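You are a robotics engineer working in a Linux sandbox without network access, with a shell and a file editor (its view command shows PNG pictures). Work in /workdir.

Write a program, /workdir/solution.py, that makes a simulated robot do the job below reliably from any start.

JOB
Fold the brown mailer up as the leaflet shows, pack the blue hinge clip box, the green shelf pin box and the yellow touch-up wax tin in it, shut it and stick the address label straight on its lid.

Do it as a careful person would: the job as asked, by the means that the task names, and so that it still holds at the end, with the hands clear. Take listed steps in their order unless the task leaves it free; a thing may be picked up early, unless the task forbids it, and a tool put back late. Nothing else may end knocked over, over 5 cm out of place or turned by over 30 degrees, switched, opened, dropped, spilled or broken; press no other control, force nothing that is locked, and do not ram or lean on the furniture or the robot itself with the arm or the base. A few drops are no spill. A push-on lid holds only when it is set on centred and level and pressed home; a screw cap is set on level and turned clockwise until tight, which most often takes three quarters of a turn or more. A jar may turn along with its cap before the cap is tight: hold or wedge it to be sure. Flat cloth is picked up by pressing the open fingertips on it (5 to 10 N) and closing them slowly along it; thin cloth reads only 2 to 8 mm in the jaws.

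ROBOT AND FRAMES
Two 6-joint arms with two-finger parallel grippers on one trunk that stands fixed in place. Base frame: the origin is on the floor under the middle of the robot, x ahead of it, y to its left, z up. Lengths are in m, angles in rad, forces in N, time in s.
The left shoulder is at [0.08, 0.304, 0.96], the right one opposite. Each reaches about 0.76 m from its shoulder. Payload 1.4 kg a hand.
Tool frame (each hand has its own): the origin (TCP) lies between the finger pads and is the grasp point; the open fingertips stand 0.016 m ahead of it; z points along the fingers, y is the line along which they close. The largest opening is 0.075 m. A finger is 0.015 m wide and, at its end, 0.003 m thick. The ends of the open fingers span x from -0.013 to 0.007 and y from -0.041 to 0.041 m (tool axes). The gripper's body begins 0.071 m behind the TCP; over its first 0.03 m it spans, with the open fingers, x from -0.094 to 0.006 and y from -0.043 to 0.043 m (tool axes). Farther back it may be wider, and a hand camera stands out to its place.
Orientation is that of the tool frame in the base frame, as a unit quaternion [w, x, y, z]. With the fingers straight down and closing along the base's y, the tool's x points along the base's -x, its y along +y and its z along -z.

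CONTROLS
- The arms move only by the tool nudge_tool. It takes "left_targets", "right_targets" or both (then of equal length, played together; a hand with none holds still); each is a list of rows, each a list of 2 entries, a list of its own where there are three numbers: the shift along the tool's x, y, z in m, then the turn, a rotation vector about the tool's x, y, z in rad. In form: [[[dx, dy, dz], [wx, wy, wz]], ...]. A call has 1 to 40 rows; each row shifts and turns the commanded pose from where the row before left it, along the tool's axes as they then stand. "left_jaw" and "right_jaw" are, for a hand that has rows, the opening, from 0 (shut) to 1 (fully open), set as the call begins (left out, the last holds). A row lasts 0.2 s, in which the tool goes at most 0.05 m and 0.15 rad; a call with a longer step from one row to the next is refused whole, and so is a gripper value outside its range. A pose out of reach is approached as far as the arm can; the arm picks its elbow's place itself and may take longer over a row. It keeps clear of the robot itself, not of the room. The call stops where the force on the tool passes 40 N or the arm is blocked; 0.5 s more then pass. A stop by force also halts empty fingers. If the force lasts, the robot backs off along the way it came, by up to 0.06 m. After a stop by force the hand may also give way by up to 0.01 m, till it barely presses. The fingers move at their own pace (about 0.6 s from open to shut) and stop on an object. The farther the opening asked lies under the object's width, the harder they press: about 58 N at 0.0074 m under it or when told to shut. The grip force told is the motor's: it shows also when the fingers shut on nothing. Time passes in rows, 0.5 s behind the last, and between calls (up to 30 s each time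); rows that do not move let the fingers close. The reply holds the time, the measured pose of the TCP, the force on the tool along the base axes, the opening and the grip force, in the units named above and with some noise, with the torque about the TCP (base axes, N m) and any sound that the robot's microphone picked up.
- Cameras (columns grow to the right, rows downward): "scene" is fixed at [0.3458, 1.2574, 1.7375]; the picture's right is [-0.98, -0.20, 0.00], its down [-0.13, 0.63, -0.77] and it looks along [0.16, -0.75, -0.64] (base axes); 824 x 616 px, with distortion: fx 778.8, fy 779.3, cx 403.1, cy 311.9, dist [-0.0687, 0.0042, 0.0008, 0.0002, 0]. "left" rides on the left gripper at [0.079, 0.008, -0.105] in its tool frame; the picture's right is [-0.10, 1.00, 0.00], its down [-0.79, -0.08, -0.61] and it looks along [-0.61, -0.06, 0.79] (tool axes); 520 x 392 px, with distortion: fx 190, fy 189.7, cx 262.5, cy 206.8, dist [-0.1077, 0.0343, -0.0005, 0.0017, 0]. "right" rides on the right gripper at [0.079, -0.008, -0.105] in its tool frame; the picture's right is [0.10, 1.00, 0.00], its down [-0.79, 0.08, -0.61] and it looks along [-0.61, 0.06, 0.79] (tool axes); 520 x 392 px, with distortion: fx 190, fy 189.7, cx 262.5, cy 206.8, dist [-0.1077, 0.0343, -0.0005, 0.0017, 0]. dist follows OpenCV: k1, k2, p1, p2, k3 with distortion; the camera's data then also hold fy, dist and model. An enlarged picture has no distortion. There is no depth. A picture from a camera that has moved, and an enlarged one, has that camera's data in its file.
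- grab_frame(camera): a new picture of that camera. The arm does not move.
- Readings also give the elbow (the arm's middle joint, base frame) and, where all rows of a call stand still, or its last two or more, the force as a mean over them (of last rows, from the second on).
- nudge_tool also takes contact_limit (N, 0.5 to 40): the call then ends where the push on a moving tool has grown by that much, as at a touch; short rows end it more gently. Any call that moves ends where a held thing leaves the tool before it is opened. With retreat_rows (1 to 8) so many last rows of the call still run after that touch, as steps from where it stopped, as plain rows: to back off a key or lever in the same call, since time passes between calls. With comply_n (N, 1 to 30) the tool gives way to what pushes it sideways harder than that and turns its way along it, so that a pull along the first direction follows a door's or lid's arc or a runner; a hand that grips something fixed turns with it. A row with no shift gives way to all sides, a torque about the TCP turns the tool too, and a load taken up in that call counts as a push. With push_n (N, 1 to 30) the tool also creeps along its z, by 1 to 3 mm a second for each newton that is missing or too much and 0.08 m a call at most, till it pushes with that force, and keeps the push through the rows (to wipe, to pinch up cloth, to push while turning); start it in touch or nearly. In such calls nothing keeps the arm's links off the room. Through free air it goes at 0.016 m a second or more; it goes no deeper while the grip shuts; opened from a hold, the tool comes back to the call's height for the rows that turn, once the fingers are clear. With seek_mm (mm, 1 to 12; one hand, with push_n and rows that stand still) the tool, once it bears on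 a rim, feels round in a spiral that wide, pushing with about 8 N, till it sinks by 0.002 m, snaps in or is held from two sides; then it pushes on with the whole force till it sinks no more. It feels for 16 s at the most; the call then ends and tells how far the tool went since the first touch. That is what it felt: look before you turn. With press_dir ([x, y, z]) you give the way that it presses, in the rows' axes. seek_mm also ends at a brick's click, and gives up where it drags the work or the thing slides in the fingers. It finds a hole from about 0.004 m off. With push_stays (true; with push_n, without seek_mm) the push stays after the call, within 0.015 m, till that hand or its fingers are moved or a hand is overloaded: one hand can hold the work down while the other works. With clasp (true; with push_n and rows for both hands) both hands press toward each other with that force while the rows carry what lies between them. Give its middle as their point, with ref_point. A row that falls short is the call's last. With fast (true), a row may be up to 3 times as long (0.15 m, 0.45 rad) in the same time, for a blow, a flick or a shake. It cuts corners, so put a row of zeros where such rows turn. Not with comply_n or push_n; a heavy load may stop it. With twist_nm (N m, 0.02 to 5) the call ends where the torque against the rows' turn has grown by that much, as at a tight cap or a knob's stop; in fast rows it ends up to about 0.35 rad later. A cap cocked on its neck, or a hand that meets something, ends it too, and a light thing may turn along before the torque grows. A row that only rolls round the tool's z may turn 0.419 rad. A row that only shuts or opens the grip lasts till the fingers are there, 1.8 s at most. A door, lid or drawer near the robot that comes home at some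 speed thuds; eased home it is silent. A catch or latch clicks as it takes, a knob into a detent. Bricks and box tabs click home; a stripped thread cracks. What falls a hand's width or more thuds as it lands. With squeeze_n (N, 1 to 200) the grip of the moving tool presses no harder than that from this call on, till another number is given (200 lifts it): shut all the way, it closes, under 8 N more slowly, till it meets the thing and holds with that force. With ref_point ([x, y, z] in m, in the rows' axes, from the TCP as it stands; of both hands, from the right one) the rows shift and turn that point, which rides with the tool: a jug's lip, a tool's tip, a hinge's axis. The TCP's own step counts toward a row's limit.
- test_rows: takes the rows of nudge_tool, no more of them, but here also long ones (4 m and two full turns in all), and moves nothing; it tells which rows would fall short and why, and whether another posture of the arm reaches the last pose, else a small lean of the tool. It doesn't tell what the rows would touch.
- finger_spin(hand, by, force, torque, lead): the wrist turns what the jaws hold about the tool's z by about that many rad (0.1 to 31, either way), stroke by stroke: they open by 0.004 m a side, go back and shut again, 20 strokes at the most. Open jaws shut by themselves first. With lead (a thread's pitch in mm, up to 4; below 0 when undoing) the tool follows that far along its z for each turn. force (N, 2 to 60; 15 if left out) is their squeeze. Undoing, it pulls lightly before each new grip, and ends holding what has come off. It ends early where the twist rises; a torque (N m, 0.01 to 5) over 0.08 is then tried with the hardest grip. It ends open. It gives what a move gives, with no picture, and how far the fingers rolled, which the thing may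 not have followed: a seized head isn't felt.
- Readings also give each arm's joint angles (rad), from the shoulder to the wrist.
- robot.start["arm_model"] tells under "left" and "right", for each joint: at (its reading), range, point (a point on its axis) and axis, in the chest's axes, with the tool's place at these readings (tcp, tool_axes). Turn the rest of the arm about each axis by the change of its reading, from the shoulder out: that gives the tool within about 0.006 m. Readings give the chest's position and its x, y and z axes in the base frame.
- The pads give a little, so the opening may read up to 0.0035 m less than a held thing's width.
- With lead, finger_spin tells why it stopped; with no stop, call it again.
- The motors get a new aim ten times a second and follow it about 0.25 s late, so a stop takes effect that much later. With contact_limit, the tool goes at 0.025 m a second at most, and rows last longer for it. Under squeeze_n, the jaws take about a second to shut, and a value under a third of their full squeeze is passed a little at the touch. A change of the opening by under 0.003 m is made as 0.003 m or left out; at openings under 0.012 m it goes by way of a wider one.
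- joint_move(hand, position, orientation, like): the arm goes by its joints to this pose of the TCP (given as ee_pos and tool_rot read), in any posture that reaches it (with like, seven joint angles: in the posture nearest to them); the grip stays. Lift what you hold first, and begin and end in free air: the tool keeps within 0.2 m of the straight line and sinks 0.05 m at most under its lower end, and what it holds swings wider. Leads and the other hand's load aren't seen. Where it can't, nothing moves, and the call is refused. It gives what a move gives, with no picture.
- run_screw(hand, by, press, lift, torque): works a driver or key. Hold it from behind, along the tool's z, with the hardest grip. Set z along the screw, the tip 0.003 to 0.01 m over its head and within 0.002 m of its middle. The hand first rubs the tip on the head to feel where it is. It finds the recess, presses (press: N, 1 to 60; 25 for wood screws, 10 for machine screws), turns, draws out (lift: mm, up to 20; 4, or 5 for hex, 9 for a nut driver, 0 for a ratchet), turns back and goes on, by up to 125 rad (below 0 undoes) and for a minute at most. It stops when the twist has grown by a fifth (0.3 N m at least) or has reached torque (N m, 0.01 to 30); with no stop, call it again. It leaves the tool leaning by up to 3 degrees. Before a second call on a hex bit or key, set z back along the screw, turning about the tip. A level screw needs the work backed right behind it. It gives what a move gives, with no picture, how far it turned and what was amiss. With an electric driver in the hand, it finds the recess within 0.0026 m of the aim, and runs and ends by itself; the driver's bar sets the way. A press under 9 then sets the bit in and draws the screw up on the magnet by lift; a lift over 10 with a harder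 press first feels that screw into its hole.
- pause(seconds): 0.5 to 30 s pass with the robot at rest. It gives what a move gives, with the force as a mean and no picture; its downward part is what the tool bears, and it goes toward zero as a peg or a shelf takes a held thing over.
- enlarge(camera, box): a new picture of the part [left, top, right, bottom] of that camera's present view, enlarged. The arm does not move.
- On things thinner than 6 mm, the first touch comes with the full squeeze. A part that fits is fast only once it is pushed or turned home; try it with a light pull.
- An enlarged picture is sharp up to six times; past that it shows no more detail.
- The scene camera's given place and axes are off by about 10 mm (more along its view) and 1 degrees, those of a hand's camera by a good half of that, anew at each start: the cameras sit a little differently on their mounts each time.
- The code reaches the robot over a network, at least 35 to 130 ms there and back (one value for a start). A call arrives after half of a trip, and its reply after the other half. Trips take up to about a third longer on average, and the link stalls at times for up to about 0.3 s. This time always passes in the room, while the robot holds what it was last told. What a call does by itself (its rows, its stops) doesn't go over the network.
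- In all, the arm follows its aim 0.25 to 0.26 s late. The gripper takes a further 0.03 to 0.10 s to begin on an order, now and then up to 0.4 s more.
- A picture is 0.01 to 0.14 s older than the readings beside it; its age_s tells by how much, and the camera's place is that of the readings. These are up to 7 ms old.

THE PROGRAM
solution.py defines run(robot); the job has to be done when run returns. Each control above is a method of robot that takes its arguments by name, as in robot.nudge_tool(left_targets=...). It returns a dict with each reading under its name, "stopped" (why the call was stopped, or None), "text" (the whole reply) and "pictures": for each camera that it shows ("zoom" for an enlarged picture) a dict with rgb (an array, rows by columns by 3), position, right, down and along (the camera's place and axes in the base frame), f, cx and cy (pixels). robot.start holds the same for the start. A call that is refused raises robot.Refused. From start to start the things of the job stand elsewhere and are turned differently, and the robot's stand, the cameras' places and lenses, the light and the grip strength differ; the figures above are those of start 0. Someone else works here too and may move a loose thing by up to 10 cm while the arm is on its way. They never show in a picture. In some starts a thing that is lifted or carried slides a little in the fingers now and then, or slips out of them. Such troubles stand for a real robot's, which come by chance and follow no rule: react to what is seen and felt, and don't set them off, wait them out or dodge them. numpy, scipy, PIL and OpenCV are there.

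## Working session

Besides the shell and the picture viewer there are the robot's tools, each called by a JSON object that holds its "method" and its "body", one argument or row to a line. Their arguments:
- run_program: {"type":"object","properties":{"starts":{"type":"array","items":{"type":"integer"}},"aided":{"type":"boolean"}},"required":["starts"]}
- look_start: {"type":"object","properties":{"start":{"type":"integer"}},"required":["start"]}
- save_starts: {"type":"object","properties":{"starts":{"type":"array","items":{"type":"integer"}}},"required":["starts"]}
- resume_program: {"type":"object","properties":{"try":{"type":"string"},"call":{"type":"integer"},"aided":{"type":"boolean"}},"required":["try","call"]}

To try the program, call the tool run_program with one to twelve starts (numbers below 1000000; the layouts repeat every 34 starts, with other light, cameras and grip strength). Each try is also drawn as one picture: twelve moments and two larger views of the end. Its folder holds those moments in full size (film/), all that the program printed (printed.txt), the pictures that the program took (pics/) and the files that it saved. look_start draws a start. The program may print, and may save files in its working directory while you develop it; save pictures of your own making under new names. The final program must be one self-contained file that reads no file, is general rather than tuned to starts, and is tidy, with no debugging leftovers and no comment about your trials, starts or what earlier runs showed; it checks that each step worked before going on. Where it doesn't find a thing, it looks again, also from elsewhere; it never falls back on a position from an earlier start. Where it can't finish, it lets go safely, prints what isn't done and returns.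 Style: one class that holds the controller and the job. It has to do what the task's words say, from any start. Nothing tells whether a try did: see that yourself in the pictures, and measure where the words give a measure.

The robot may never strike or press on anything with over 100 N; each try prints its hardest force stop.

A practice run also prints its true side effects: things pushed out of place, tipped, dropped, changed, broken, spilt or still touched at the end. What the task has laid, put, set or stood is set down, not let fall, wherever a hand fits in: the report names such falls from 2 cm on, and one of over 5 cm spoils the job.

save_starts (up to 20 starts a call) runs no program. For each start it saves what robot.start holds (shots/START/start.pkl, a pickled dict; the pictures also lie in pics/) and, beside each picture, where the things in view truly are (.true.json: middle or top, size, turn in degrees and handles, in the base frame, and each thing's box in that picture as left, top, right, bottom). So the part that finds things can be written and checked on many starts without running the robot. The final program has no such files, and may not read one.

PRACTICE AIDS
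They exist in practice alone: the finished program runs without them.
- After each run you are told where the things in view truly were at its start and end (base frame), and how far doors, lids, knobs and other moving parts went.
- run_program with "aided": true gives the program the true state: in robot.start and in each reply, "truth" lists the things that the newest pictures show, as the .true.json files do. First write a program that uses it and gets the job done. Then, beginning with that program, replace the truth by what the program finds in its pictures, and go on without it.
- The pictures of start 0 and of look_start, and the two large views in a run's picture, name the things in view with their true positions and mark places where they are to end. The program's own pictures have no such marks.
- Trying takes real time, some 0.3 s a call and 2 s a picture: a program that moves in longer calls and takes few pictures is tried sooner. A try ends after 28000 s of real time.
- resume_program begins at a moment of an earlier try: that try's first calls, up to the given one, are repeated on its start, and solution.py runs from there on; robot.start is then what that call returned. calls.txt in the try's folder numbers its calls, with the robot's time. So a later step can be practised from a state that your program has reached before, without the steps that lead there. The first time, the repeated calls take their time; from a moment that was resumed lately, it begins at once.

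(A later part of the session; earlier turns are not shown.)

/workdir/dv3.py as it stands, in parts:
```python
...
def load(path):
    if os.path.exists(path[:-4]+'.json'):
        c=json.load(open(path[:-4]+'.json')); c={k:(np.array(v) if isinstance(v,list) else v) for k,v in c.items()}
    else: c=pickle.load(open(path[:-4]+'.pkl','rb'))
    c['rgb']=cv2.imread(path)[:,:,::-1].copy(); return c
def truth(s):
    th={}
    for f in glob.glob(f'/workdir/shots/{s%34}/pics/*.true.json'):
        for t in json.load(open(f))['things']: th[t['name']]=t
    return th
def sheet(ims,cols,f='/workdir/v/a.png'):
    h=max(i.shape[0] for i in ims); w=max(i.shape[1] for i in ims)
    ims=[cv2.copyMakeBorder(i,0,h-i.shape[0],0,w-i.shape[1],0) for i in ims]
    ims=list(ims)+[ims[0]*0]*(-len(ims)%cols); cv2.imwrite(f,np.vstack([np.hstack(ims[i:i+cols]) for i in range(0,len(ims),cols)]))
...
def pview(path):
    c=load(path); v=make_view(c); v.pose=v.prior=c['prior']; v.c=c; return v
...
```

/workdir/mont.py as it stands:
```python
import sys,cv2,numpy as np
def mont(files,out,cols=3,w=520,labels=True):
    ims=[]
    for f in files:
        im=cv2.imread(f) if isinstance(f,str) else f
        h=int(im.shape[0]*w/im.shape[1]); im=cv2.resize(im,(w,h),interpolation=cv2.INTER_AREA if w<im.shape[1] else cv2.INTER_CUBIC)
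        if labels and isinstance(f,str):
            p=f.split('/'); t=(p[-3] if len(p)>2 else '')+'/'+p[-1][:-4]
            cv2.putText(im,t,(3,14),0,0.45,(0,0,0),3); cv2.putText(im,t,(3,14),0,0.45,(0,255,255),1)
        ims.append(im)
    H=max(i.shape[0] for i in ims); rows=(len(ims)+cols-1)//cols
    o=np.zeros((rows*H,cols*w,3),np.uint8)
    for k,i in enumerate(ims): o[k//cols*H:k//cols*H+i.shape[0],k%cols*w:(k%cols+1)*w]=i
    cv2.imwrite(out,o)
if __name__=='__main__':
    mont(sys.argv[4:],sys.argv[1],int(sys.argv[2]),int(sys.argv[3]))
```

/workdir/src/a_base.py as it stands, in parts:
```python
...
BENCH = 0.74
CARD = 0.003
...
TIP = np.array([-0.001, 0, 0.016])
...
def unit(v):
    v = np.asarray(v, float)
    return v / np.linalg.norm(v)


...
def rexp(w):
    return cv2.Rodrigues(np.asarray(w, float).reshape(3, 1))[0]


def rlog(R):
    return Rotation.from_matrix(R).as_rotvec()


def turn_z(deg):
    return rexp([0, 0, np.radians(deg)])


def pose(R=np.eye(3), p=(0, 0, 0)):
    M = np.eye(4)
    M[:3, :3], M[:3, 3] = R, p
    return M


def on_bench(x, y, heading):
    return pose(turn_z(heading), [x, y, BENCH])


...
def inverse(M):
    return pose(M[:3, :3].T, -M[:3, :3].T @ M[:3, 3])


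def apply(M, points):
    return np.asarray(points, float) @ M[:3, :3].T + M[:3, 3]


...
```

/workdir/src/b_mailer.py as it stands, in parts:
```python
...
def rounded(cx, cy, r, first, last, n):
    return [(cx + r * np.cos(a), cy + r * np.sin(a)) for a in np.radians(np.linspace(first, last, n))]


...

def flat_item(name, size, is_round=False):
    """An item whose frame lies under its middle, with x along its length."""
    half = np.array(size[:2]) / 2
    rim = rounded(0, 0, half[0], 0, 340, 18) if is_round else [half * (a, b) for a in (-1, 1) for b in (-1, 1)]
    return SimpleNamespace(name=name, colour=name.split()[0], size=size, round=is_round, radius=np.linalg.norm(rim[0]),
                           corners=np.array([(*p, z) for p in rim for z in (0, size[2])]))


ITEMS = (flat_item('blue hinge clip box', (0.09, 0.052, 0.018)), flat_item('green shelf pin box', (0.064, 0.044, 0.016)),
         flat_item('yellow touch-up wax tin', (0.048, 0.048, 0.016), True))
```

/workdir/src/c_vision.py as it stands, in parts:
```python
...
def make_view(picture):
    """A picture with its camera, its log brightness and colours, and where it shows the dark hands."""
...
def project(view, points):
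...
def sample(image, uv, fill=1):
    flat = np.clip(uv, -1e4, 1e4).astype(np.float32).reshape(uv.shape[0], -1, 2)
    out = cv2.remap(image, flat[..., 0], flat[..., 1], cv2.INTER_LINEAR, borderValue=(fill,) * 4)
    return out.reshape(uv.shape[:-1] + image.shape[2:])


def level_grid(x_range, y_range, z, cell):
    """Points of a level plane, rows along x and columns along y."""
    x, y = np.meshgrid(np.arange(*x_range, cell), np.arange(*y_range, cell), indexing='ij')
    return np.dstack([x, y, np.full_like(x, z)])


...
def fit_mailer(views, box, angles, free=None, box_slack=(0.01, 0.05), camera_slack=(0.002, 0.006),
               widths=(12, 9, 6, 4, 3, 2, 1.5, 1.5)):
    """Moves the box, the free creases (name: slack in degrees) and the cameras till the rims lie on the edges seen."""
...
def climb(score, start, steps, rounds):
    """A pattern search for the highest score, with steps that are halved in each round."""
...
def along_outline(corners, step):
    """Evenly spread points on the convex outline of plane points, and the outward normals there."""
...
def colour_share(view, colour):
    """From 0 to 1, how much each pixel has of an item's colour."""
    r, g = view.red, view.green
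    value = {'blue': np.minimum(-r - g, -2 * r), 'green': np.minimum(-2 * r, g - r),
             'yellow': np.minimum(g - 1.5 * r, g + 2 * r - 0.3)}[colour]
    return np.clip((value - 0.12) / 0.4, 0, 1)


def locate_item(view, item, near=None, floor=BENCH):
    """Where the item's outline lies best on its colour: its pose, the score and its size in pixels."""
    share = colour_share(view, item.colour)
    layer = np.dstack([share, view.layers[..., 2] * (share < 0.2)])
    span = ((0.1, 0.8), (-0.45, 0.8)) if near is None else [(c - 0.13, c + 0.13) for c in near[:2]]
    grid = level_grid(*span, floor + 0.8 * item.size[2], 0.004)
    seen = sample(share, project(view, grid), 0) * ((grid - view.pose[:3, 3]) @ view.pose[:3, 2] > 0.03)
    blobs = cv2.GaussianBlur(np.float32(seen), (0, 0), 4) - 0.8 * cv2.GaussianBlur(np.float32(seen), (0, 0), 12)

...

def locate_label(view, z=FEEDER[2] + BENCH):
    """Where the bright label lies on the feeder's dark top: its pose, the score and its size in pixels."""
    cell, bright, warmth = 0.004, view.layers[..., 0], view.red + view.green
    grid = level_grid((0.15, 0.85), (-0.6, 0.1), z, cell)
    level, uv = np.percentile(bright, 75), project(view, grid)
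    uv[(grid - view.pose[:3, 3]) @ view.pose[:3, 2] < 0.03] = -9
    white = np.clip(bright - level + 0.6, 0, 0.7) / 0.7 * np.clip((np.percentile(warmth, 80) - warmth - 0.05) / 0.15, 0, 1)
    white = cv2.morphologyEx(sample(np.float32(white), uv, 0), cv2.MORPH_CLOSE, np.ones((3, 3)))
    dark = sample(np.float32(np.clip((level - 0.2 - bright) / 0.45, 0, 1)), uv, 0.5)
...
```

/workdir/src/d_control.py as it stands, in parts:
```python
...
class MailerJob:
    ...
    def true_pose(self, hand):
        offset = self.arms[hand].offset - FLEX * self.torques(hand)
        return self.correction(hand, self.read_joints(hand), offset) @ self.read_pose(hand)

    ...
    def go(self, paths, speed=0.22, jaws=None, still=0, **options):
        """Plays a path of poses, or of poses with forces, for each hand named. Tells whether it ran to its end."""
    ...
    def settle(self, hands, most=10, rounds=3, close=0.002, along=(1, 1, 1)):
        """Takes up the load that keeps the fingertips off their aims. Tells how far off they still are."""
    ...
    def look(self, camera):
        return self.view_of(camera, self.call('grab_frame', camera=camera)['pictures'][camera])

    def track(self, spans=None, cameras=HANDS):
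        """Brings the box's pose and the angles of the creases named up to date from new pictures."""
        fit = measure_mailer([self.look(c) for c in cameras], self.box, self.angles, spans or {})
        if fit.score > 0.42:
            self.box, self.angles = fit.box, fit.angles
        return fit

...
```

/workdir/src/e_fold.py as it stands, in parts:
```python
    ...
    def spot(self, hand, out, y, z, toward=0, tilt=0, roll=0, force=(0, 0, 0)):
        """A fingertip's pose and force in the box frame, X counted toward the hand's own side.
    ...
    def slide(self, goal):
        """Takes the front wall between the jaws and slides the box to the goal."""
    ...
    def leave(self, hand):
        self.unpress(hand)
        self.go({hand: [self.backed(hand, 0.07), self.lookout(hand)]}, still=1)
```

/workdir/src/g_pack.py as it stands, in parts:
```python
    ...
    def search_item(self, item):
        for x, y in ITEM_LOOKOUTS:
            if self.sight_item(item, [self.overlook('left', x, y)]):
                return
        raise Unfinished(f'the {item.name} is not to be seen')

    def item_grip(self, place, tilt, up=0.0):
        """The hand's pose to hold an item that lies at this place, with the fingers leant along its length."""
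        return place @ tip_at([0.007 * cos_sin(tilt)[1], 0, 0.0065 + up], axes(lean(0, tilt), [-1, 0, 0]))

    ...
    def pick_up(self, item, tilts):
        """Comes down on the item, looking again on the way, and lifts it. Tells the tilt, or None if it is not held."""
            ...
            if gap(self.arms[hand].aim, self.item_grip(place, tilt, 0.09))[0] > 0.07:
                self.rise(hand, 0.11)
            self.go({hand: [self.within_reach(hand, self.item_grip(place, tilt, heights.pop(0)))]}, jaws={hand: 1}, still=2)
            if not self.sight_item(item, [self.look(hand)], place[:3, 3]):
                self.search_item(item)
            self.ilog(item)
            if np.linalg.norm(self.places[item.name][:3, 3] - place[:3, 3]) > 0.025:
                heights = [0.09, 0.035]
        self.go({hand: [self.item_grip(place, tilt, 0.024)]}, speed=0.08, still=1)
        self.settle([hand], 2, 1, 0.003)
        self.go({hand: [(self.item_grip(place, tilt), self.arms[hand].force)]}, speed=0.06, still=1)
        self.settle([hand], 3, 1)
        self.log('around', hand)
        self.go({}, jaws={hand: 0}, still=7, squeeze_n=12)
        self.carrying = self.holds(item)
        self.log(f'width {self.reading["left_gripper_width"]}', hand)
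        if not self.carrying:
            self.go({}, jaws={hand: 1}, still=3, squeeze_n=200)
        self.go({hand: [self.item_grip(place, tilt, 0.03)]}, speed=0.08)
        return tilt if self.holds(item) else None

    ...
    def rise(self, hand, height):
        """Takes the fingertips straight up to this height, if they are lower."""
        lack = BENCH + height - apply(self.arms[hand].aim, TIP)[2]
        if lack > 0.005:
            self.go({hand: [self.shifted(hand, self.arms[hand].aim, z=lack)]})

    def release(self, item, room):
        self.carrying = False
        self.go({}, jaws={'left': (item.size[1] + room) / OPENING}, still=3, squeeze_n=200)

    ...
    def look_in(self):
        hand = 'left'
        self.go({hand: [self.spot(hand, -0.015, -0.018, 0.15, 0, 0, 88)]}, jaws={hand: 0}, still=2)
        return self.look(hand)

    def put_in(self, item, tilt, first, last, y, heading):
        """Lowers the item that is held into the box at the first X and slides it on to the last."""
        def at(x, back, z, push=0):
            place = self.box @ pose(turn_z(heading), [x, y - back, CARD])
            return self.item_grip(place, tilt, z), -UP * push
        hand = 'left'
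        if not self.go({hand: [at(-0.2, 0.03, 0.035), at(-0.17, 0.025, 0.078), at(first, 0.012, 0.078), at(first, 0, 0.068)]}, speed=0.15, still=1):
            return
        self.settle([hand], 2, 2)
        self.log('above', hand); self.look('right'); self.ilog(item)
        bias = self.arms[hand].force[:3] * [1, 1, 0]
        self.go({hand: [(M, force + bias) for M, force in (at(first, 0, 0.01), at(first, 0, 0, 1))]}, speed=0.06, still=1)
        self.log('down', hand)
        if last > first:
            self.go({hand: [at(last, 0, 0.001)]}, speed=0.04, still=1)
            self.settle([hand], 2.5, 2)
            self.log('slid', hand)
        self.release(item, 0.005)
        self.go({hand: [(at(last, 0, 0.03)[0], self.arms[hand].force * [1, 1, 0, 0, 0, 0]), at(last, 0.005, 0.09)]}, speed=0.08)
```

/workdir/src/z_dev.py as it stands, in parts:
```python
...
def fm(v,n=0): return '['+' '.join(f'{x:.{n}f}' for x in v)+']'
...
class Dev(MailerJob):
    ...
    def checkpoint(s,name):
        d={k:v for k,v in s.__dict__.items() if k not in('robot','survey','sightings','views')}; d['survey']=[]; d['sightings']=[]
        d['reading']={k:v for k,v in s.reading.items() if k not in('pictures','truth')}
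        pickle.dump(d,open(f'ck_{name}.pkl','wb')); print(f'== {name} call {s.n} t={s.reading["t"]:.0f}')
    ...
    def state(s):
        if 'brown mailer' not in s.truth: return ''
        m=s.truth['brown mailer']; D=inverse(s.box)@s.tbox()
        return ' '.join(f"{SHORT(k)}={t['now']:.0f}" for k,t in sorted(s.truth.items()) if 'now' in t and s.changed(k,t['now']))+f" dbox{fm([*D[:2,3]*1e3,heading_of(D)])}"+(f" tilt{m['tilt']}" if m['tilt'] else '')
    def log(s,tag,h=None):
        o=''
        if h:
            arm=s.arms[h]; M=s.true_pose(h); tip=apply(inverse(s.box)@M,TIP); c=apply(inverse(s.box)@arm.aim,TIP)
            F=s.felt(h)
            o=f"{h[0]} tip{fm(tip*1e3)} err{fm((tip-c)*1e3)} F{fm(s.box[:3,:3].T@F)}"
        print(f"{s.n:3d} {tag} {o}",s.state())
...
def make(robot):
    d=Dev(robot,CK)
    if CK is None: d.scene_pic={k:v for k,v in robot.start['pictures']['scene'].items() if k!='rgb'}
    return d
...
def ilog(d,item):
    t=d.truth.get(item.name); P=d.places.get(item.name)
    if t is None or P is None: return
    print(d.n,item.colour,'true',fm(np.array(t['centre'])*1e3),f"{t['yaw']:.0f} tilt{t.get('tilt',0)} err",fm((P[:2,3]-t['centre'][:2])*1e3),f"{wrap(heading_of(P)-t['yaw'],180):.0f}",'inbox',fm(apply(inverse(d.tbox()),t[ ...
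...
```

{"method": "resume_program", "body": {
  "try": "066_start32",
  "call": 332,
  "aided": true
}}

```text
start 32: the program ran to its end; ended at 724 s after 76 calls; force stops 1, the hardest at 95 N; side effects: sp box flap is still touched; picture: runs/075_start32/film.png
truly, at the start (base frame, m): brown mailer middle [0.418, -0.009, 0.741], turned -96.0 degrees; blue hinge clip box middle [0.505, 0.387, 0.749], turned 174.0 degrees; brown mailer inside top [0.422, -0.01, 0.743], turned -96.0 degrees; green shelf pin box middle [0.487, 0.286, 0.748], turned 15.0 degrees; yellow touch-up wax tin middle [0.572, 0.26, 0.748], turned -102.0 degrees; address label middle [0.525, -0.321, 0.815], turned -111.0 degrees; brown mailer left front ear middle [0.347, 0.118, 0.741], turned to -0.0 degrees (shut 90.0, open 0.0); brown mailer left inner wall middle [0.438, 0.183, 0.741], turned to 0.0 degrees (shut 90.0, open 0.0); brown mailer left wall top middle [0.434, 0.151, 0.741], turned to 0.0 degrees (shut 90.0, open 0.0); brown mailer right inner wall middle [0.399, -0.202, 0.741], turned to 0.0 degrees (shut 90.0, open 0.0); brown mailer left outer wall middle [0.431, 0.118, 0.741], turned to -0.0 degrees (shut 90.0, open 0.0); label feeder middle [0.565, -0.336, 0.777], turned -111.0 degrees; brown mailer right wall top middle [0.403, -0.17, 0.741], turned to 0.0 degrees (shut 90.0, open 0.0); brown mailer right front ear middle [0.323, -0.12, 0.741], turned to -0.0 degrees (shut 90.0, open 0.0); brown mailer front wall middle [0.334, -0.001, 0.741], turned to 0.0 degrees (shut 90.0, open 0.0); brown mailer left back ear middle [0.513, 0.101, 0.741], turned to 0.0 degrees (shut 90.0, open 0.0)
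truly, at the end (base frame, m): brown mailer middle [0.412, -0.074, 0.747], turned -53.0 degrees; blue hinge clip box middle [0.426, -0.092, 0.758], turned -148.0 degrees; brown mailer inside top [0.415, -0.072, 0.749], turned -53.0 degrees; green shelf pin box middle [0.406, -0.042, 0.758], turned 31.0 degrees; yellow touch-up wax tin middle [0.454, 0.1, 0.748], turned 179.0 degrees; address label middle [0.525, -0.32, 0.815], turned -111.0 degrees; brown mailer left lid wing middle [0.377, 0.035, 0.865], turned to -4.6 degrees (shut 90.0, open 0.0); brown mailer lid middle [0.441, -0.052, 0.864], turned to 5.7 degrees (shut 90.0, open 0.0); brown mailer tuck flap middle [0.428, -0.063, 0.941], turned to 0.8 degrees (shut 90.0, open 0.0); brown mailer right lid wing middle [0.507, -0.138, 0.864], turned to 0.3 degrees (shut 90.0, open 0.0); brown mailer right wall top middle [0.466, -0.153, 0.806], turned to 80.3 degrees (shut 90.0, open 0.0); brown mailer left wall top middle [0.35, -0.002, 0.806], turned to 80.3 degrees (shut 90.0, open 0.0); brown mailer back wall middle [0.453, -0.043, 0.782], turned to 91.2 degrees (shut 90.0, open 0.0); brown mailer left inner wall middle [0.354, -0.004, 0.778], turned to 98.9 degrees (shut 90.0, open 0.0); brown mailer left outer wall middle [0.35, 0.002, 0.776], turned to 89.6 degrees (shut 90.0, open 0.0); brown mailer right inner wall middle [0.466, -0.149, 0.778], turned to 98.9 degrees (shut 90.0, open 0.0)
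truly, parts that move: brown mailer left front ear turns from 90 (shut) to 0 (open) degrees: -0 at the start, -0 to -0 on the way, -0 at the end; brown mailer left inner wall turns from 90 (shut) to 0 (open) degrees: 0 at the start, 0 to 98.9 on the way, 98.9 at the end; brown mailer left wall top turns from 90 (shut) to 0 (open) degrees: 0 at the start, 0 to 80.6 on the way, 80.3 at the end; brown mailer right inner wall turns from 90 (shut) to 0 (open) degrees: 0 at the start, 0 to 98.9 on the way, 98.9 at the end; brown mailer left outer wall turns from 90 (shut) to 0 (open) degrees: -0 at the start, -0 to 89.6 on the way, 89.6 at the end; brown mailer right wall top turns from 90 (shut) to 0 (open) degrees: 0 at the start, 0 to 80.7 on the way, 80.3 at the end; brown mailer right front ear turns from 90 (shut) to 0 (open) degrees: -0 at the start, -0 to 89.5 on the way, 89.5 at the end; brown mailer front wall turns from 90 (shut) to 0 (open) degrees: 0 at the start, 0 to 90.3 on the way, 89.8 at the end
] -6 tilt0 err [3 0] 0 inbox [-177 64 8] 77 
339 yellow true [572 260 748] -102 tilt0 err [4 -3] -64 inbox [-171 188 8] -19 
341 blue true [505 387 749] 174 tilt0 err [-0 -3] -1 inbox [-306 137 9] 77 
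345 blue true [505 387 749] 174 tilt0 err [4 -2] -1 inbox [-306 137 9] 77 
349 around l tip[-306 140 3] err[4 1 -4] F[-2 -1 2]  dbox[-5 -2 1]
350 width 0.0512 l tip[-311 140 2] err[-1 1 -4] F[-2 -1 2]  dbox[-5 -2 1]
tilt 35
354 above l tip[32 8 74] err[-1 -1 -3] F[-1 -0 2]  dbox[-5 -2 1]
355 blue true [413 35 818] -174 tilt2 err [96 350] -13 inbox [33 3 78] 89 
356 down l tip[24 -1 9] err[-9 -10 -0] F[0 3 -4]  dbox[-5 -2 1]
score 0.71
360 blue true [404 45 752] -175 tilt0 err [1 -8] -1 inbox [22 -5 12] 88 
361 track 0.69 n309  |  dbox[-6 -5 1]
363 green true [448 250 748] -6 tilt0 err [-2 -1] 0 inbox [-175 53 8] 77 
365 green true [448 250 748] -6 tilt0 err [-3 -3] 2 inbox [-175 48 8] 78 
369 around l tip[-180 52 2] err[-1 -5 -4] F[-1 2 -3]  dbox[-11 16 -5]
370 width 0.0433 l tip[-180 56 3] err[-0 -1 -4] F[-1 -0 0]  dbox[-11 16 -5]
tilt 35
374 above l tip[-31 4 73] err[-3 -5 -5] F[-1 -0 1]  dbox[-11 16 -5]
375 green true [411 98 817] 5 tilt1 err [34 149] -9 inbox [-23 -15 77] -86 
376 down l tip[-35 -1 25] err[-7 -10 16] F[1 7 -14]  dbox[-11 16 -5]
379 slid l tip[9 26 26] err[14 17 16] F[1 2 -8]  dbox[24 42 1]
score 0.53
383 blue true [455 20 752] -175 tilt0 err [1 -11] 0 inbox [23 -3 12] 88 
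score 0.8
383 green true [436 68 759] 7 tilt24 err [3 -8] 0 inbox [-27 -16 19] -90 
384 track 0.67 n237  |  dbox[-3 -0 1]
386 yellow true [572 260 748] -102 tilt0 err [8 -4] -84 inbox [-212 81 8] -7 
388 yellow true [572 260 748] -102 tilt0 err [9 -7] -88 inbox [-212 81 8] -7 
392 around l tip[-197 148 5] err[2 -1 -2] F[-1 1 -5] lid=1 dbox[-14 19 -11]
393 width 0.0466 l tip[-198 147 3] err[1 -1 -4] F[-1 1 -4]  dbox[-14 19 -11]
tilt 18
397 above l tip[-50 1 77] err[3 1 -0] F[-1 0 -2] bw=91 lw=-4 lid=2 dbox[106 -45 25]
398 yellow true [449 101 823] 178 tilt2 err [132 152] -8 inbox [-133 111 83] 57 
   !! 399 stopped in row 7 (left hand): the force on the tool passed its limit at 95 N (the readings are from after the stop); the commanded pose is now the measured one
400 down l tip[-53 -10 3] err[0 0 -0] F[0 0 -0]  dbox[108 -53 31]
403 slid l tip[-44 3 13] err[2 3 2] F[-0 -0 1]  dbox[108 -53 31]
score 0
score 0
score 0.53
407 yellow true [454 100 748] 179 tilt0 err [2 -7] -21 inbox [-114 138 8] 52 
408 track 0.20 n283  | lid=6 dbox[109 -55 31] tilt6
== packed call 408 t=724
```

```bash
cd /workdir && ls runs/075_start32/*.png | head -30 | tr '\n' ' '; python3 mont.py v/a.png 3 520 runs/075_start32/p343_left.png runs/075_start32/p345_left.png runs/075_start32/p355_right.png runs/075_start32/p360_left.png runs/075_start32/p365_left.png runs/075_start32/p383_left.png
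```

```text
runs/075_start32/film.png runs/075_start32/p335_left.png runs/075_start32/p337_left.png runs/075_start32/p339_left.png runs/075_start32/p341_left.png runs/075_start32/p343_left.png runs/075_start32/p345_left.png runs/075_start32/p355_right.png runs/075_start32/p360_left.png runs/075_start32/p361_left.png runs/075_start32/p363_left.png runs/075_start32/p365_left.png runs/075_start32/p375_right.png runs/075_start32/p383_left.png runs/075_start32/p384_left.png runs/075_start32/p386_left.png runs/075_start32/p388_left.png runs/075_start32/p398_right.png runs/075_start32/p407_left.png runs/075_start32/p408_left.png 
```

View /workdir/v/a.png

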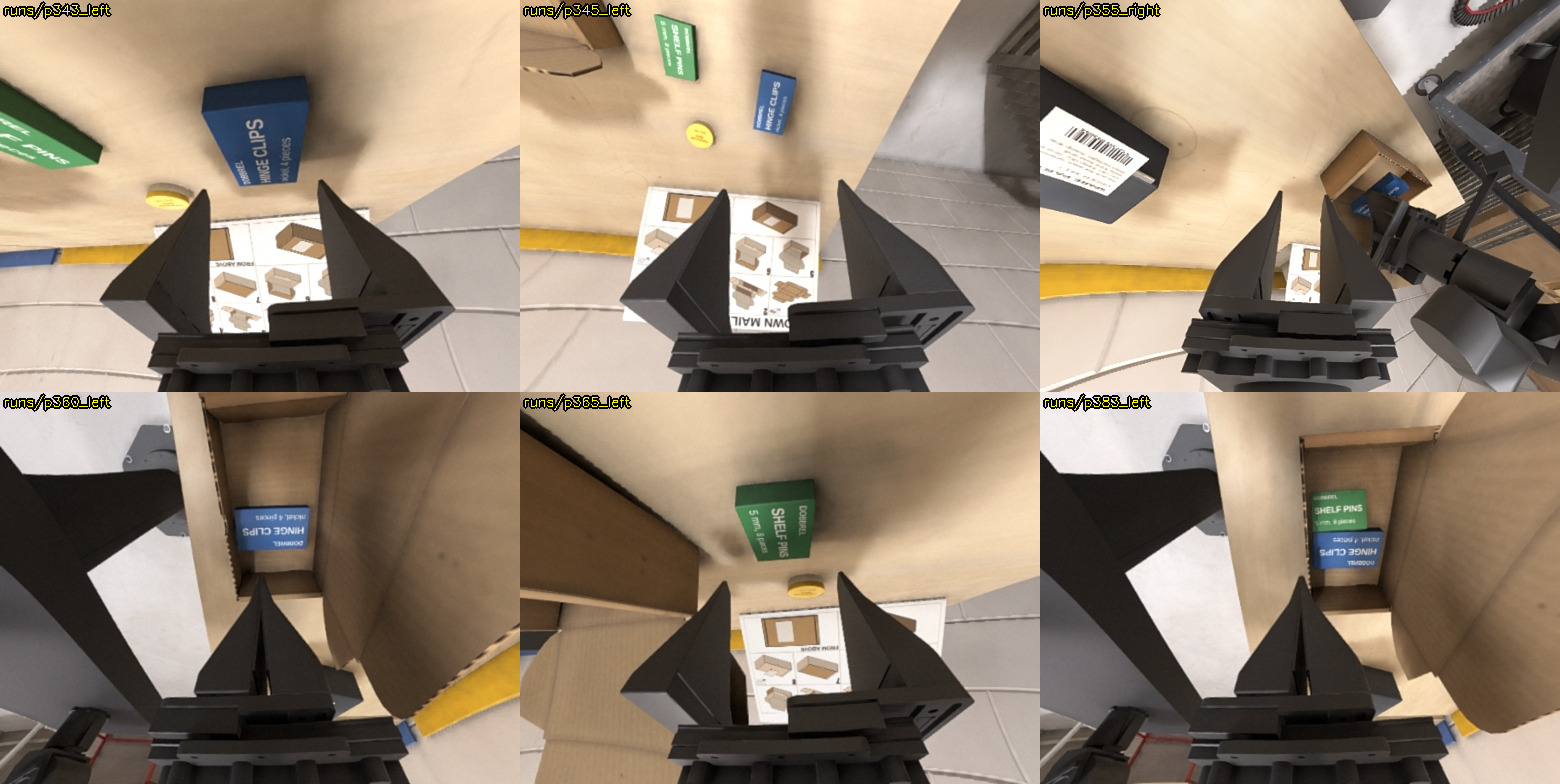

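```bash
cd /workdir && cat > t3b.py <<'E'
exec(open('/workdir/dv3.py').read())
ims=[]
for n,k in ((341,0),(343,0),(363,1),(365,1),(386,2),(388,2)):
    v=pview(f'runs/075_start32/p{n}_left.png'); it=ITEMS[k]; t=v.c['truth'][it.name]
    f=locate_item(v,it,t['centre']); print(n,round(f.score,2),round(f.pixels),None if f.pose is None else ((f.pose[:2,3]-t['centre'][:2])*1e3).round(1))
    sh=colour_share(v,it.colour); im=np.uint8(np.dstack([sh*255,v.rgb[...,1]*0.5,v.layers[...,2]*150]))
    if f.pose is not None: cv2.polylines(im,[cv2.convexHull(np.int32(project(v,apply(f.pose,it.corners))))],True,(0,255,255))
    ims.append(im)
sheet(ims,3)
E
python3 t3b.py
```

```text
341 0.56 63 [-0.5 -2.7]
343 0.43 87 [ 0.  -4.7]
363 0.63 49 [-1.7 -1.5]
365 0.48 66 [-1.5 -3.2]
386 0.78 47 [ 7.8 -4. ]
388 0.77 63 [ 8.8 -6.7]
```

View /workdir/v/a.png

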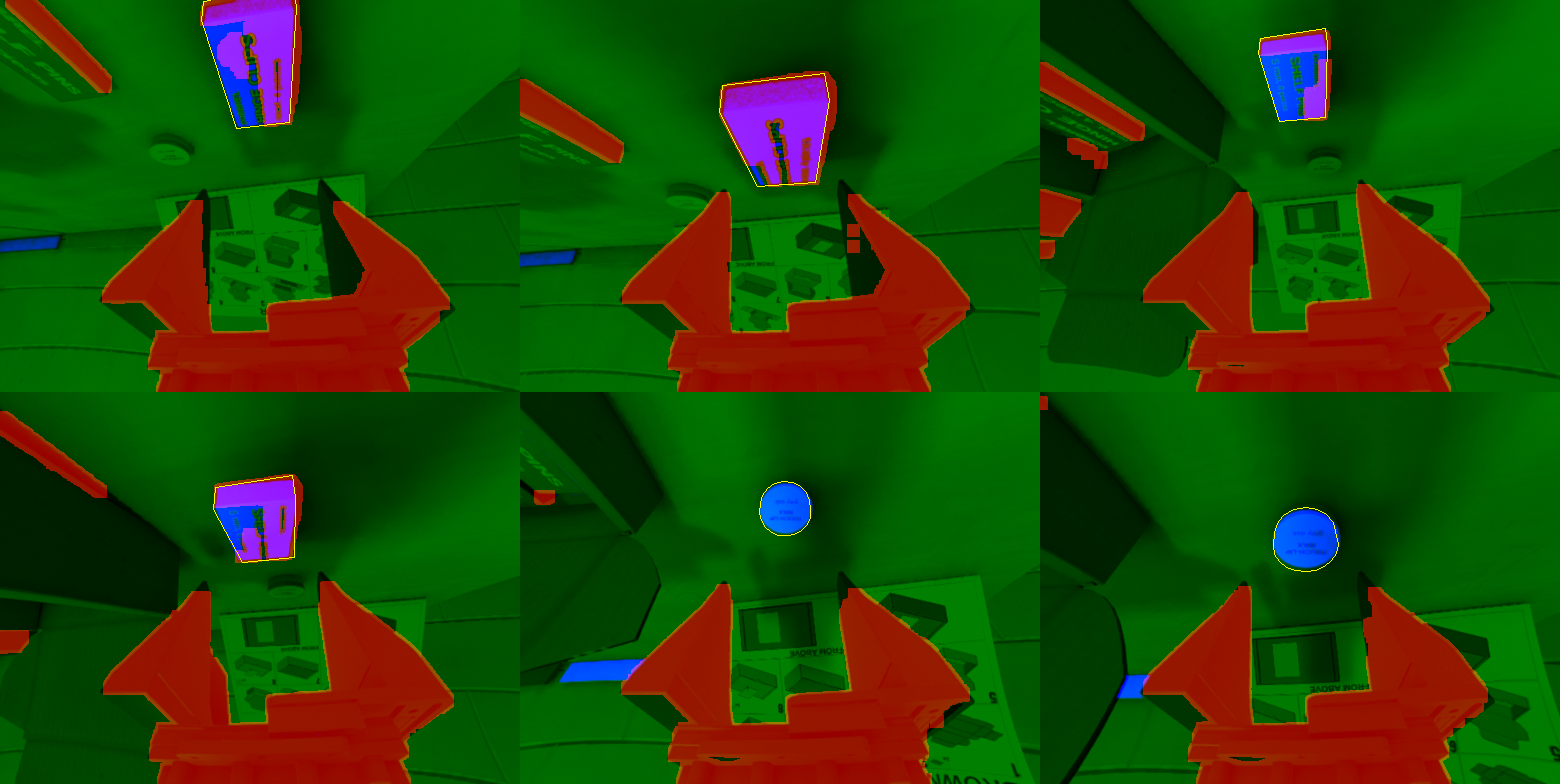

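```bash
cd /workdir && cat > t3c.py <<'E'
exec(open('/workdir/dv3.py').read())
ims=[]; it=ITEMS[2]
V=[pview(f'runs/075_start32/p{n}_left.png') for n in (388,386,343,365)]; T=[v.c['truth'][it.name] for v in V]
for s in (5,9,18,26):
    st=pickle.load(open(f'shots/{s}/start.pkl','rb')); V.append(make_view(st['pictures']['left'])); T.append(truth(s)[it.name])
for v,t in zip(V,T):
    f=locate_item(v,it,t['centre'])
    if f.pose is None: continue
    c=project(v,f.pose[:3,3]+[0,0,0.008]); r=int(f.pixels*0.8); x,y=np.int32(c)
    crop=lambda a:cv2.resize(cv2.copyMakeBorder(a,99,99,99,99,0)[y-r+99:y+r+99,x-r+99:x+r+99],(190,190),interpolation=cv2.INTER_NEAREST)
    ims.append(np.vstack([crop(v.rgb[:,:,::-1].copy()),crop(np.uint8(np.dstack([colour_share(v,'yellow')*255]*3)))]))
    print([f'{v.red[yy,x]:.2f}/{v.green[yy,x]:.2f}' for yy in np.linspace(y-r*0.75,y+r*0.1,9).astype(int)])
sheet(ims,8)
E
python3 t3c.py
```

```text
['0.17/0.25', '0.28/0.65', '0.24/0.92', '0.25/1.27', '0.24/1.10', '0.23/0.98', '0.23/0.92', '0.22/0.88', '0.22/0.87']
['0.23/0.52', '0.23/0.86', '0.23/1.11', '0.23/1.07', '0.22/1.04', '0.22/0.92', '0.22/1.00', '0.22/0.89', '0.25/0.97']
['0.13/0.18', '0.15/0.20', '0.14/0.21', '0.16/0.29', '0.29/0.95', '0.10/0.65', '0.05/0.59', '0.06/0.57', '0.06/0.54']
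['0.18/0.26', '0.18/0.27', '0.18/0.26', '0.18/0.24', '0.20/0.28', '0.18/0.27', '0.30/0.64', '0.35/1.16', '0.22/0.69']
['0.15/0.46', '0.15/0.67', '0.06/0.74', '0.01/0.78', '0.02/0.81', '0.07/0.88', '0.07/0.82', '0.09/0.85', '0.15/0.96']
```

View /workdir/v/a.png

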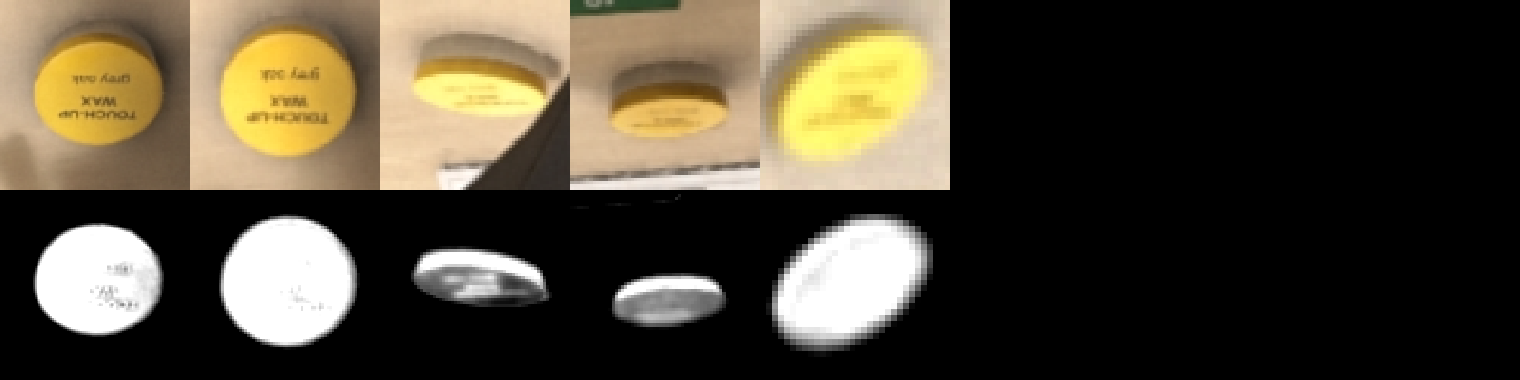

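```bash
cd /workdir && python3 - <<'E'
p='/workdir/src/b_mailer.py'; s=open(p).read()
a=s.index('def flat_item'); s=s[:a]+'''def flat_item(name, size, lid=None):
    """An item whose frame lies under its middle, with x along its length. Of the round tin only the lid has colour."""
    half = np.array(size[:2]) / 2
    rim = rounded(0, 0, half[0], 0, 340, 18) if lid else [half * (a, b) for a in (-1, 1) for b in (-1, 1)]
    return SimpleNamespace(name=name, colour=name.split()[0], size=size, round=bool(lid), radius=np.linalg.norm(rim[0]),
                           corners=np.array([(*p, size[2] - z) for p in rim for z in (0, lid or size[2])]))


ITEMS = (flat_item('blue hinge clip box', (0.09, 0.052, 0.018)), flat_item('green shelf pin box', (0.064, 0.044, 0.016)),
         flat_item('yellow touch-up wax tin', (0.048, 0.048, 0.016), 0.007))
'''; open(p,'w').write(s)
p='/workdir/src/c_vision.py'; s=open(p).read()
a=s.index('def locate_item'); b=s.index('def locate_label')
s=s[:a]+'''def item_layers(view, item):
    """The share of the item's colour, and where something dark may hide the item."""
    share = colour_share(view, item.colour)
    return np.dstack([share, view.layers[..., 2] * (cv2.dilate(share, np.ones((9, 9))) < 0.5)])


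def item_contrast(view, layers, item, place, reach):
    """How well the item's outline at this place parts its colour from the rest, within so many pixels."""
    points, normals = along_outline(project(view, apply(place, item.corners)), 72)
    across = sample(layers, points[:, None] + normals[:, None] * reach * np.array([-1, -0.4, 0.4, 1])[:, None])
    clear = across[..., 1].max(1) < 0.3
    return ((across[..., 0] @ [0.5, 0.5, -0.5, -0.5]) * clear).sum() / (clear.sum() + 0.35 * (~clear).sum())


def locate_item(view, item, near=None, floor=BENCH):
    """Where the item's outline lies best on its colour: its pose, the score and its size in pixels."""
    layers = item_layers(view, item)
    span = ((0.1, 0.8), (-0.45, 0.8)) if near is None else [(c - 0.13, c + 0.13) for c in near[:2]]
    grid = level_grid(*span, floor + 0.8 * item.size[2], 0.004)
    seen = sample(layers, project(view, grid), 0)[..., 0] * ((grid - view.pose[:3, 3]) @ view.pose[:3, 2] > 0.03)
    blobs = cv2.GaussianBlur(np.float32(seen), (0, 0), 4) - 0.8 * cv2.GaussianBlur(np.float32(seen), (0, 0), 12)

    def placed(x):
        return pose(turn_z(x[2]), [x[0], x[1], floor])

    def contrast(reach):
        return lambda x: item_contrast(view, layers, item, placed(x), reach)

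    found = SimpleNamespace(pose=None, score=0, pixels=0)
    for _ in range(3):
        i, j = np.unravel_index(blobs.argmax(), blobs.shape)
        if blobs[i, j] < 0.08:
            break
        blobs[max(i - 12, 0):i + 13, max(j - 12, 0):j + 13] = 0
        pixels = item.size[1] * view.focal[0] / np.linalg.norm(grid[i, j] - view.pose[:3, 3])
        x, _ = max((climb(contrast(pixels / 5), [*grid[i, j, :2], heading], (0.006, 0.006, 12), 2)
                    for heading in ((0,) if item.round else (0, 45, 90, 135))), key=lambda result: result[1])
        x, score = climb(contrast(max(3, pixels / 12)), x, (0.002, 0.002, 4), 4)
        if score > found.score:
            found = SimpleNamespace(pose=placed(x), score=score, pixels=pixels)
    return found


def locate_held(view, item, expected):
    """The pose of an item in the fingers, which may have slid and tipped from the one expected, and the score."""
    layers, ray = item_layers(view, item), unit(apply(inverse(expected), view.pose[:3, 3]))
    ways = np.array([ray, [0, 1, 0], np.cross(ray, [0, 1, 0])])

    def placed(x):
        return expected @ pose(rexp([0, np.radians(x[3]), 0]), x[:3] @ ways)
    x = np.zeros(4)
    for reach in (20, 9, 4):
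        x, score = climb(lambda x: item_contrast(view, layers, item, placed(x), reach), x,
                         reach * np.array([0.0005, 0.0002, 0.0003, 0.5]), 3)
    return SimpleNamespace(pose=placed(x), score=score)


'''+s[b:]; open(p,'w').write(s)
p='/workdir/src/g_pack.py'; s=open(p).read()
s=s.replace('''        self.go({hand: [self.item_grip(place, tilt, 0.024)]}, speed=0.08, still=1)
        self.settle([hand], 2, 1, 0.003)
        self.go({hand: [(self.item_grip(place, tilt), self.arms[hand].force)]}, speed=0.06, still=1)
        self.settle([hand], 3, 1)
''','''        self.descend(hand, [self.item_grip(place, tilt, up) for up in (0.022, 0.001)])
''')
a=s.index('    def put_in')
s=s[:a]+'''    def descend(self, hand, aims, trim=(0, 0, 0)):
        """Goes from aim to aim, making up at each for what the soft joints leave. None if something is in the way."""
        for aim in aims:
            for _ in range(3):
                moved = self.go({hand: [pose(p=trim) @ aim]}, speed=0.06, still=1)
                off = apply(aim, TIP) - apply(self.true_pose(hand), TIP)
                print('     off', fm(self.box[:3,:3].T@off*1e3), 'trim', fm(self.box[:3,:3].T@trim*1e3))
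                if not moved or off[2] < -0.007:
                    return None
                if np.linalg.norm(off) < 0.002:
                    break
                trim = np.clip(trim + 0.7 * off, -0.012, 0.012)
        return trim

    def put_in(self, item, tilt, first, last, y, heading):
        """Lowers the item that is held into the box at the first X and slides it on to the last."""
        def at(x, back, z):
            return self.item_grip(self.box @ pose(turn_z(heading), [x, y - back, CARD]), tilt, z)
        hand = 'left'
        if not self.go({hand: [at(-0.22, 0.03, 0.035), at(-0.19, 0.03, 0.085)]}, speed=0.15, still=1):
            return
        self.track()
        self.go({hand: [at(first, 0.015, 0.085), at(first, 0.004, 0.074)]}, speed=0.12, still=1)
        self.track(cameras=[hand])
        e=self.true_pose(hand) @ inverse(self.item_grip(np.eye(4), tilt)); f=locate_held(self.look(hand), item, e); D=inverse(e)@f.pose
        print('held', round(f.score,2), fm(D[:3,3]*1e3), fm(np.degrees(rlog(D[:3,:3]))), 'true', fm(apply(inverse(e), self.truth[item.name]['centre'])*1e3-[0,0,item.size[2]*500]), self.truth[item.name]['tilt'])
        trim = self.descend(hand, [at(first, 0, z) for z in (0.068, 0.048, 0.027, 0.005)] + [at(last, 0, 0.005)] * (last > first))
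        self.log('down', hand)
        if trim is None:
            return self.rise(hand, 0.1)
        self.go({hand: [pose(p=trim) @ at(last, 0, 0)]}, speed=0.04, still=1)
        self.release(item, 0.005)
        self.go({hand: [pose(p=trim) @ at(last, 0, 0.03), at(last, 0.005, 0.09)]}, speed=0.08)
'''; open(p,'w').write(s)
E
cat > e1.py <<'E'
def run(robot):
    d=make(robot); d.slide(on_bench(0.44,-0.02,-88)); d.go({'right':[d.spot('right',0.2,-0.03,0.18,20,22,30)]})
    for it in ITEMS: d.search_item(it); d.ilog(it)
    for it,tilts,a in zip(ITEMS,((35,30,40),(35,30,40),(18,22)),((0.033,0.033,0.005,90),(-0.028,-0.005,0.005,90),(-0.055,-0.048,0.0,0))):
        tilt=d.pick_up(it,tilts); print('tilt',tilt)
        if tilt is None: return
        d.put_in(it,tilt,*a)
        if d.carrying: return
        v=d.look_in(); fit=fit_mailer([v],d.box,d.angles); d.box=fit.box; print('fit',round(fit.score,2),d.state())
        for i2 in ITEMS[:ITEMS.index(it)+1]:
            f=locate_item(v,i2,d.box[:3,3],BENCH+CARD)
            if f.pose is not None: d.places[i2.name]=f.pose; print('score',round(f.score,2),fm(apply(inverse(d.box),f.pose[:3,3])*1e3),end=' '); d.ilog(i2)
    d.checkpoint('packed')
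E
./mk e1.py 66 far
```

```text
resume 066_start32 call 332
```

{"method": "resume_program", "body": {
  "try": "066_start32",
  "call": 332,
  "aided": true
}}

```text
start 32: the program ran to its end; ended at 744 s after 98 calls; force stops 0; side effects: sp wax is still touched; picture: runs/076_start32/film.png
truly, at the start (base frame, m): brown mailer middle [0.418, -0.009, 0.741], turned -96.0 degrees; blue hinge clip box middle [0.505, 0.387, 0.749], turned 174.0 degrees; brown mailer inside top [0.422, -0.01, 0.743], turned -96.0 degrees; green shelf pin box middle [0.487, 0.286, 0.748], turned 15.0 degrees; yellow touch-up wax tin middle [0.572, 0.26, 0.748], turned -102.0 degrees; address label middle [0.525, -0.321, 0.815], turned -111.0 degrees; brown mailer left front ear middle [0.347, 0.118, 0.741], turned to -0.0 degrees (shut 90.0, open 0.0); brown mailer left inner wall middle [0.438, 0.183, 0.741], turned to 0.0 degrees (shut 90.0, open 0.0); brown mailer left wall top middle [0.434, 0.151, 0.741], turned to 0.0 degrees (shut 90.0, open 0.0); brown mailer right inner wall middle [0.399, -0.202, 0.741], turned to 0.0 degrees (shut 90.0, open 0.0); brown mailer left outer wall middle [0.431, 0.118, 0.741], turned to -0.0 degrees (shut 90.0, open 0.0); label feeder middle [0.565, -0.336, 0.777], turned -111.0 degrees; brown mailer right wall top middle [0.403, -0.17, 0.741], turned to 0.0 degrees (shut 90.0, open 0.0); brown mailer right front ear middle [0.323, -0.12, 0.741], turned to -0.0 degrees (shut 90.0, open 0.0); brown mailer front wall middle [0.334, -0.001, 0.741], turned to 0.0 degrees (shut 90.0, open 0.0); brown mailer left back ear middle [0.513, 0.101, 0.741], turned to 0.0 degrees (shut 90.0, open 0.0)
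truly, at the end (base frame, m): brown mailer middle [0.442, -0.024, 0.741], turned -91.0 degrees; blue hinge clip box middle [0.447, -0.061, 0.752], turned 180.0 degrees; brown mailer inside top [0.446, -0.024, 0.743], turned -91.0 degrees; green shelf pin box middle [0.451, -0.003, 0.751], turned -1.0 degrees; yellow touch-up wax tin middle [0.444, 0.033, 0.839], turned 172.0 degrees; address label middle [0.525, -0.32, 0.815], turned -111.0 degrees; brown mailer left wall top middle [0.444, 0.071, 0.801], turned to 80.6 degrees (shut 90.0, open 0.0); brown mailer left lid wing middle [0.505, 0.083, 0.855], turned to -6.7 degrees (shut 90.0, open 0.0); brown mailer left inner wall middle [0.444, 0.067, 0.773], turned to 98.6 degrees (shut 90.0, open 0.0); brown mailer lid middle [0.501, -0.025, 0.854], turned to -1.5 degrees (shut 90.0, open 0.0); brown mailer left outer wall middle [0.444, 0.074, 0.771], turned to 89.6 degrees (shut 90.0, open 0.0); brown mailer back wall middle [0.498, -0.025, 0.771], turned to 89.1 degrees (shut 90.0, open 0.0); brown mailer front wall middle [0.387, -0.024, 0.771], turned to 90.2 degrees (shut 90.0, open 0.0); brown mailer tuck flap middle [0.505, -0.025, 0.934], turned to -0.5 degrees (shut 90.0, open 0.0); brown mailer right lid wing middle [0.5, -0.134, 0.855], turned to 0.3 degrees (shut 90.0, open 0.0); brown mailer right wall top middle [0.441, -0.12, 0.801], turned to 80.6 degrees (shut 90.0, open 0.0)
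truly, parts that move: brown mailer left front ear turns from 90 (shut) to 0 (open) degrees: -0 at the start, -0 to -0 on the way, -0 at the end; brown mailer left inner wall turns from 90 (shut) to 0 (open) degrees: 0 at the start, 0 to 98.6 on the way, 98.6 at the end; brown mailer left wall top turns from 90 (shut) to 0 (open) degrees: 0 at the start, 0 to 80.6 on the way, 80.6 at the end; brown mailer right inner wall turns from 90 (shut) to 0 (open) degrees: 0 at the start, 0 to 98.6 on the way, 98.6 at the end; brown mailer left outer wall turns from 90 (shut) to 0 (open) degrees: -0 at the start, -0 to 89.6 on the way, 89.6 at the end; brown mailer right wall top turns from 90 (shut) to 0 (open) degrees: 0 at the start, 0 to 80.7 on the way, 80.6 at the end; brown mailer right front ear turns from 90 (shut) to 0 (open) degrees: -0 at the start, -0 to 89.5 on the way, 89.5 at the end; brown mailer front wall turns from 90 (shut) to 0 (open) degrees: 0 at the start, 0 to 90.3 on the way, 90.2 at the end
6 -6] 2
     off [-3 3 3] trim [0 0 0]
     off [-3 0 -0] trim [-2 2 2]
     off [-1 -2 -1] trim [-4 2 2]
     off [-2 -0 -2] trim [-5 1 2]
     off [1 1 1] trim [-7 1 1]
     off [1 1 1] trim [-7 1 1]
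     off [0 1 -1] trim [-7 1 1]
370 down l tip[33 8 16] err[7 -2 1] F[-0 1 -1]  dbox[-5 0 -0]
fit 0.72  dbox[-10 -4 0]
score 0.72 [30 3 3] 375 blue true [444 -48 752] -179 tilt0 err [3 -11] -0 inbox [29 5 12] 89 
377 green true [448 250 748] -6 tilt0 err [1 -3] -1 inbox [-268 19 8] 82 
379 green true [448 250 748] -6 tilt0 err [-1 -5] -1 inbox [-268 19 8] 82 
     off [-7 -4 3] trim [0 0 0]
     off [-4 -2 1] trim [-5 -3 2]
     off [-1 -1 -1] trim [-8 -4 3]
     off [-1 -1 -0] trim [-8 -4 3]
383 around l tip[-272 18 8] err[8 5 -3] F[-1 -1 2]  dbox[-10 -4 0]
384 width 0.0433 l tip[-272 17 7] err[9 4 -4] F[-1 -1 3]  dbox[-10 -4 0]
tilt 35
388 track 0.74 n518  |  dbox[-4 0 0]
390 track 0.71 n296  |  dbox[-3 0 0]
held 0.69 [5 2 -5] [0 6 -0] true [1 6 -4] 1
     off [-7 2 2] trim [0 0 0]
     off [-2 -2 2] trim [-5 2 2]
     off [-1 -1 -1] trim [-6 0 3]
     off [-1 0 -3] trim [-6 0 3]
     off [-0 -0 -0] trim [-7 1 1]
     off [-1 1 0] trim [-7 1 1]
     off [-1 0 -0] trim [-7 1 1]
     off [4 -1 -1] trim [-7 1 1]
     off [1 -2 -2] trim [-4 -0 -0]
     off [1 -2 -2] trim [-3 -2 -2]
401 down l tip[-6 11 16] err[2 3 3] F[0 1 -2]  dbox[4 1 1]
fit 0.69  dbox[-7 -4 1]
score 0.67 [40 5 3] 406 blue true [447 -64 752] -177 tilt0 err [4 -10] -0 inbox [36 5 12] -90 
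score 0.86 [-20 8 3] 406 green true [448 -7 751] 2 tilt0 err [4 -7] -0 inbox [-21 9 11] 89 
408 yellow true [572 260 748] -102 tilt0 err [5 -4] -54 inbox [-286 125 8] -11 
410 yellow true [572 260 748] -102 tilt0 err [4 -7] 90 inbox [-286 125 8] -11 
     off [-11 -6 2] trim [0 0 0]
     off [-3 -0 7] trim [-8 -4 1]
     off [-1 0 -1] trim [-10 -4 6]
     off [-2 -3 -5] trim [-10 -4 6]
     off [-1 1 0] trim [-11 -6 3]
415 around l tip[-282 142 7] err[12 6 -3] F[-1 1 -5]  dbox[-10 -2 -3]
416 width 0.0468 l tip[-281 142 6] err[12 5 -4] F[-1 1 -5]  dbox[-10 -2 -3]
tilt 18
420 track 0.73 n398  |  dbox[-5 -0 1]
422 track 0.73 n189  |  dbox[-5 -2 1]
held 0.95 [2 1 2] [-0 -1 0] true [-5 -2 -0] 1
     off [-9 -2 1] trim [0 0 0]
     off [-1 1 5] trim [-6 -2 1]
     off [1 2 1] trim [-7 -1 4]
     off [-2 -3 -5] trim [-6 0 4]
     off [-1 -0 0] trim [-8 -2 1]
     off [-6 -11 -15] trim [-8 -2 1]
429 down l tip[-47 11 51] err[13 13 14] F[0 1 -7]  dbox[-5 -2 1]
   !! 430 the left forearm leant on something, up to 4 N
```

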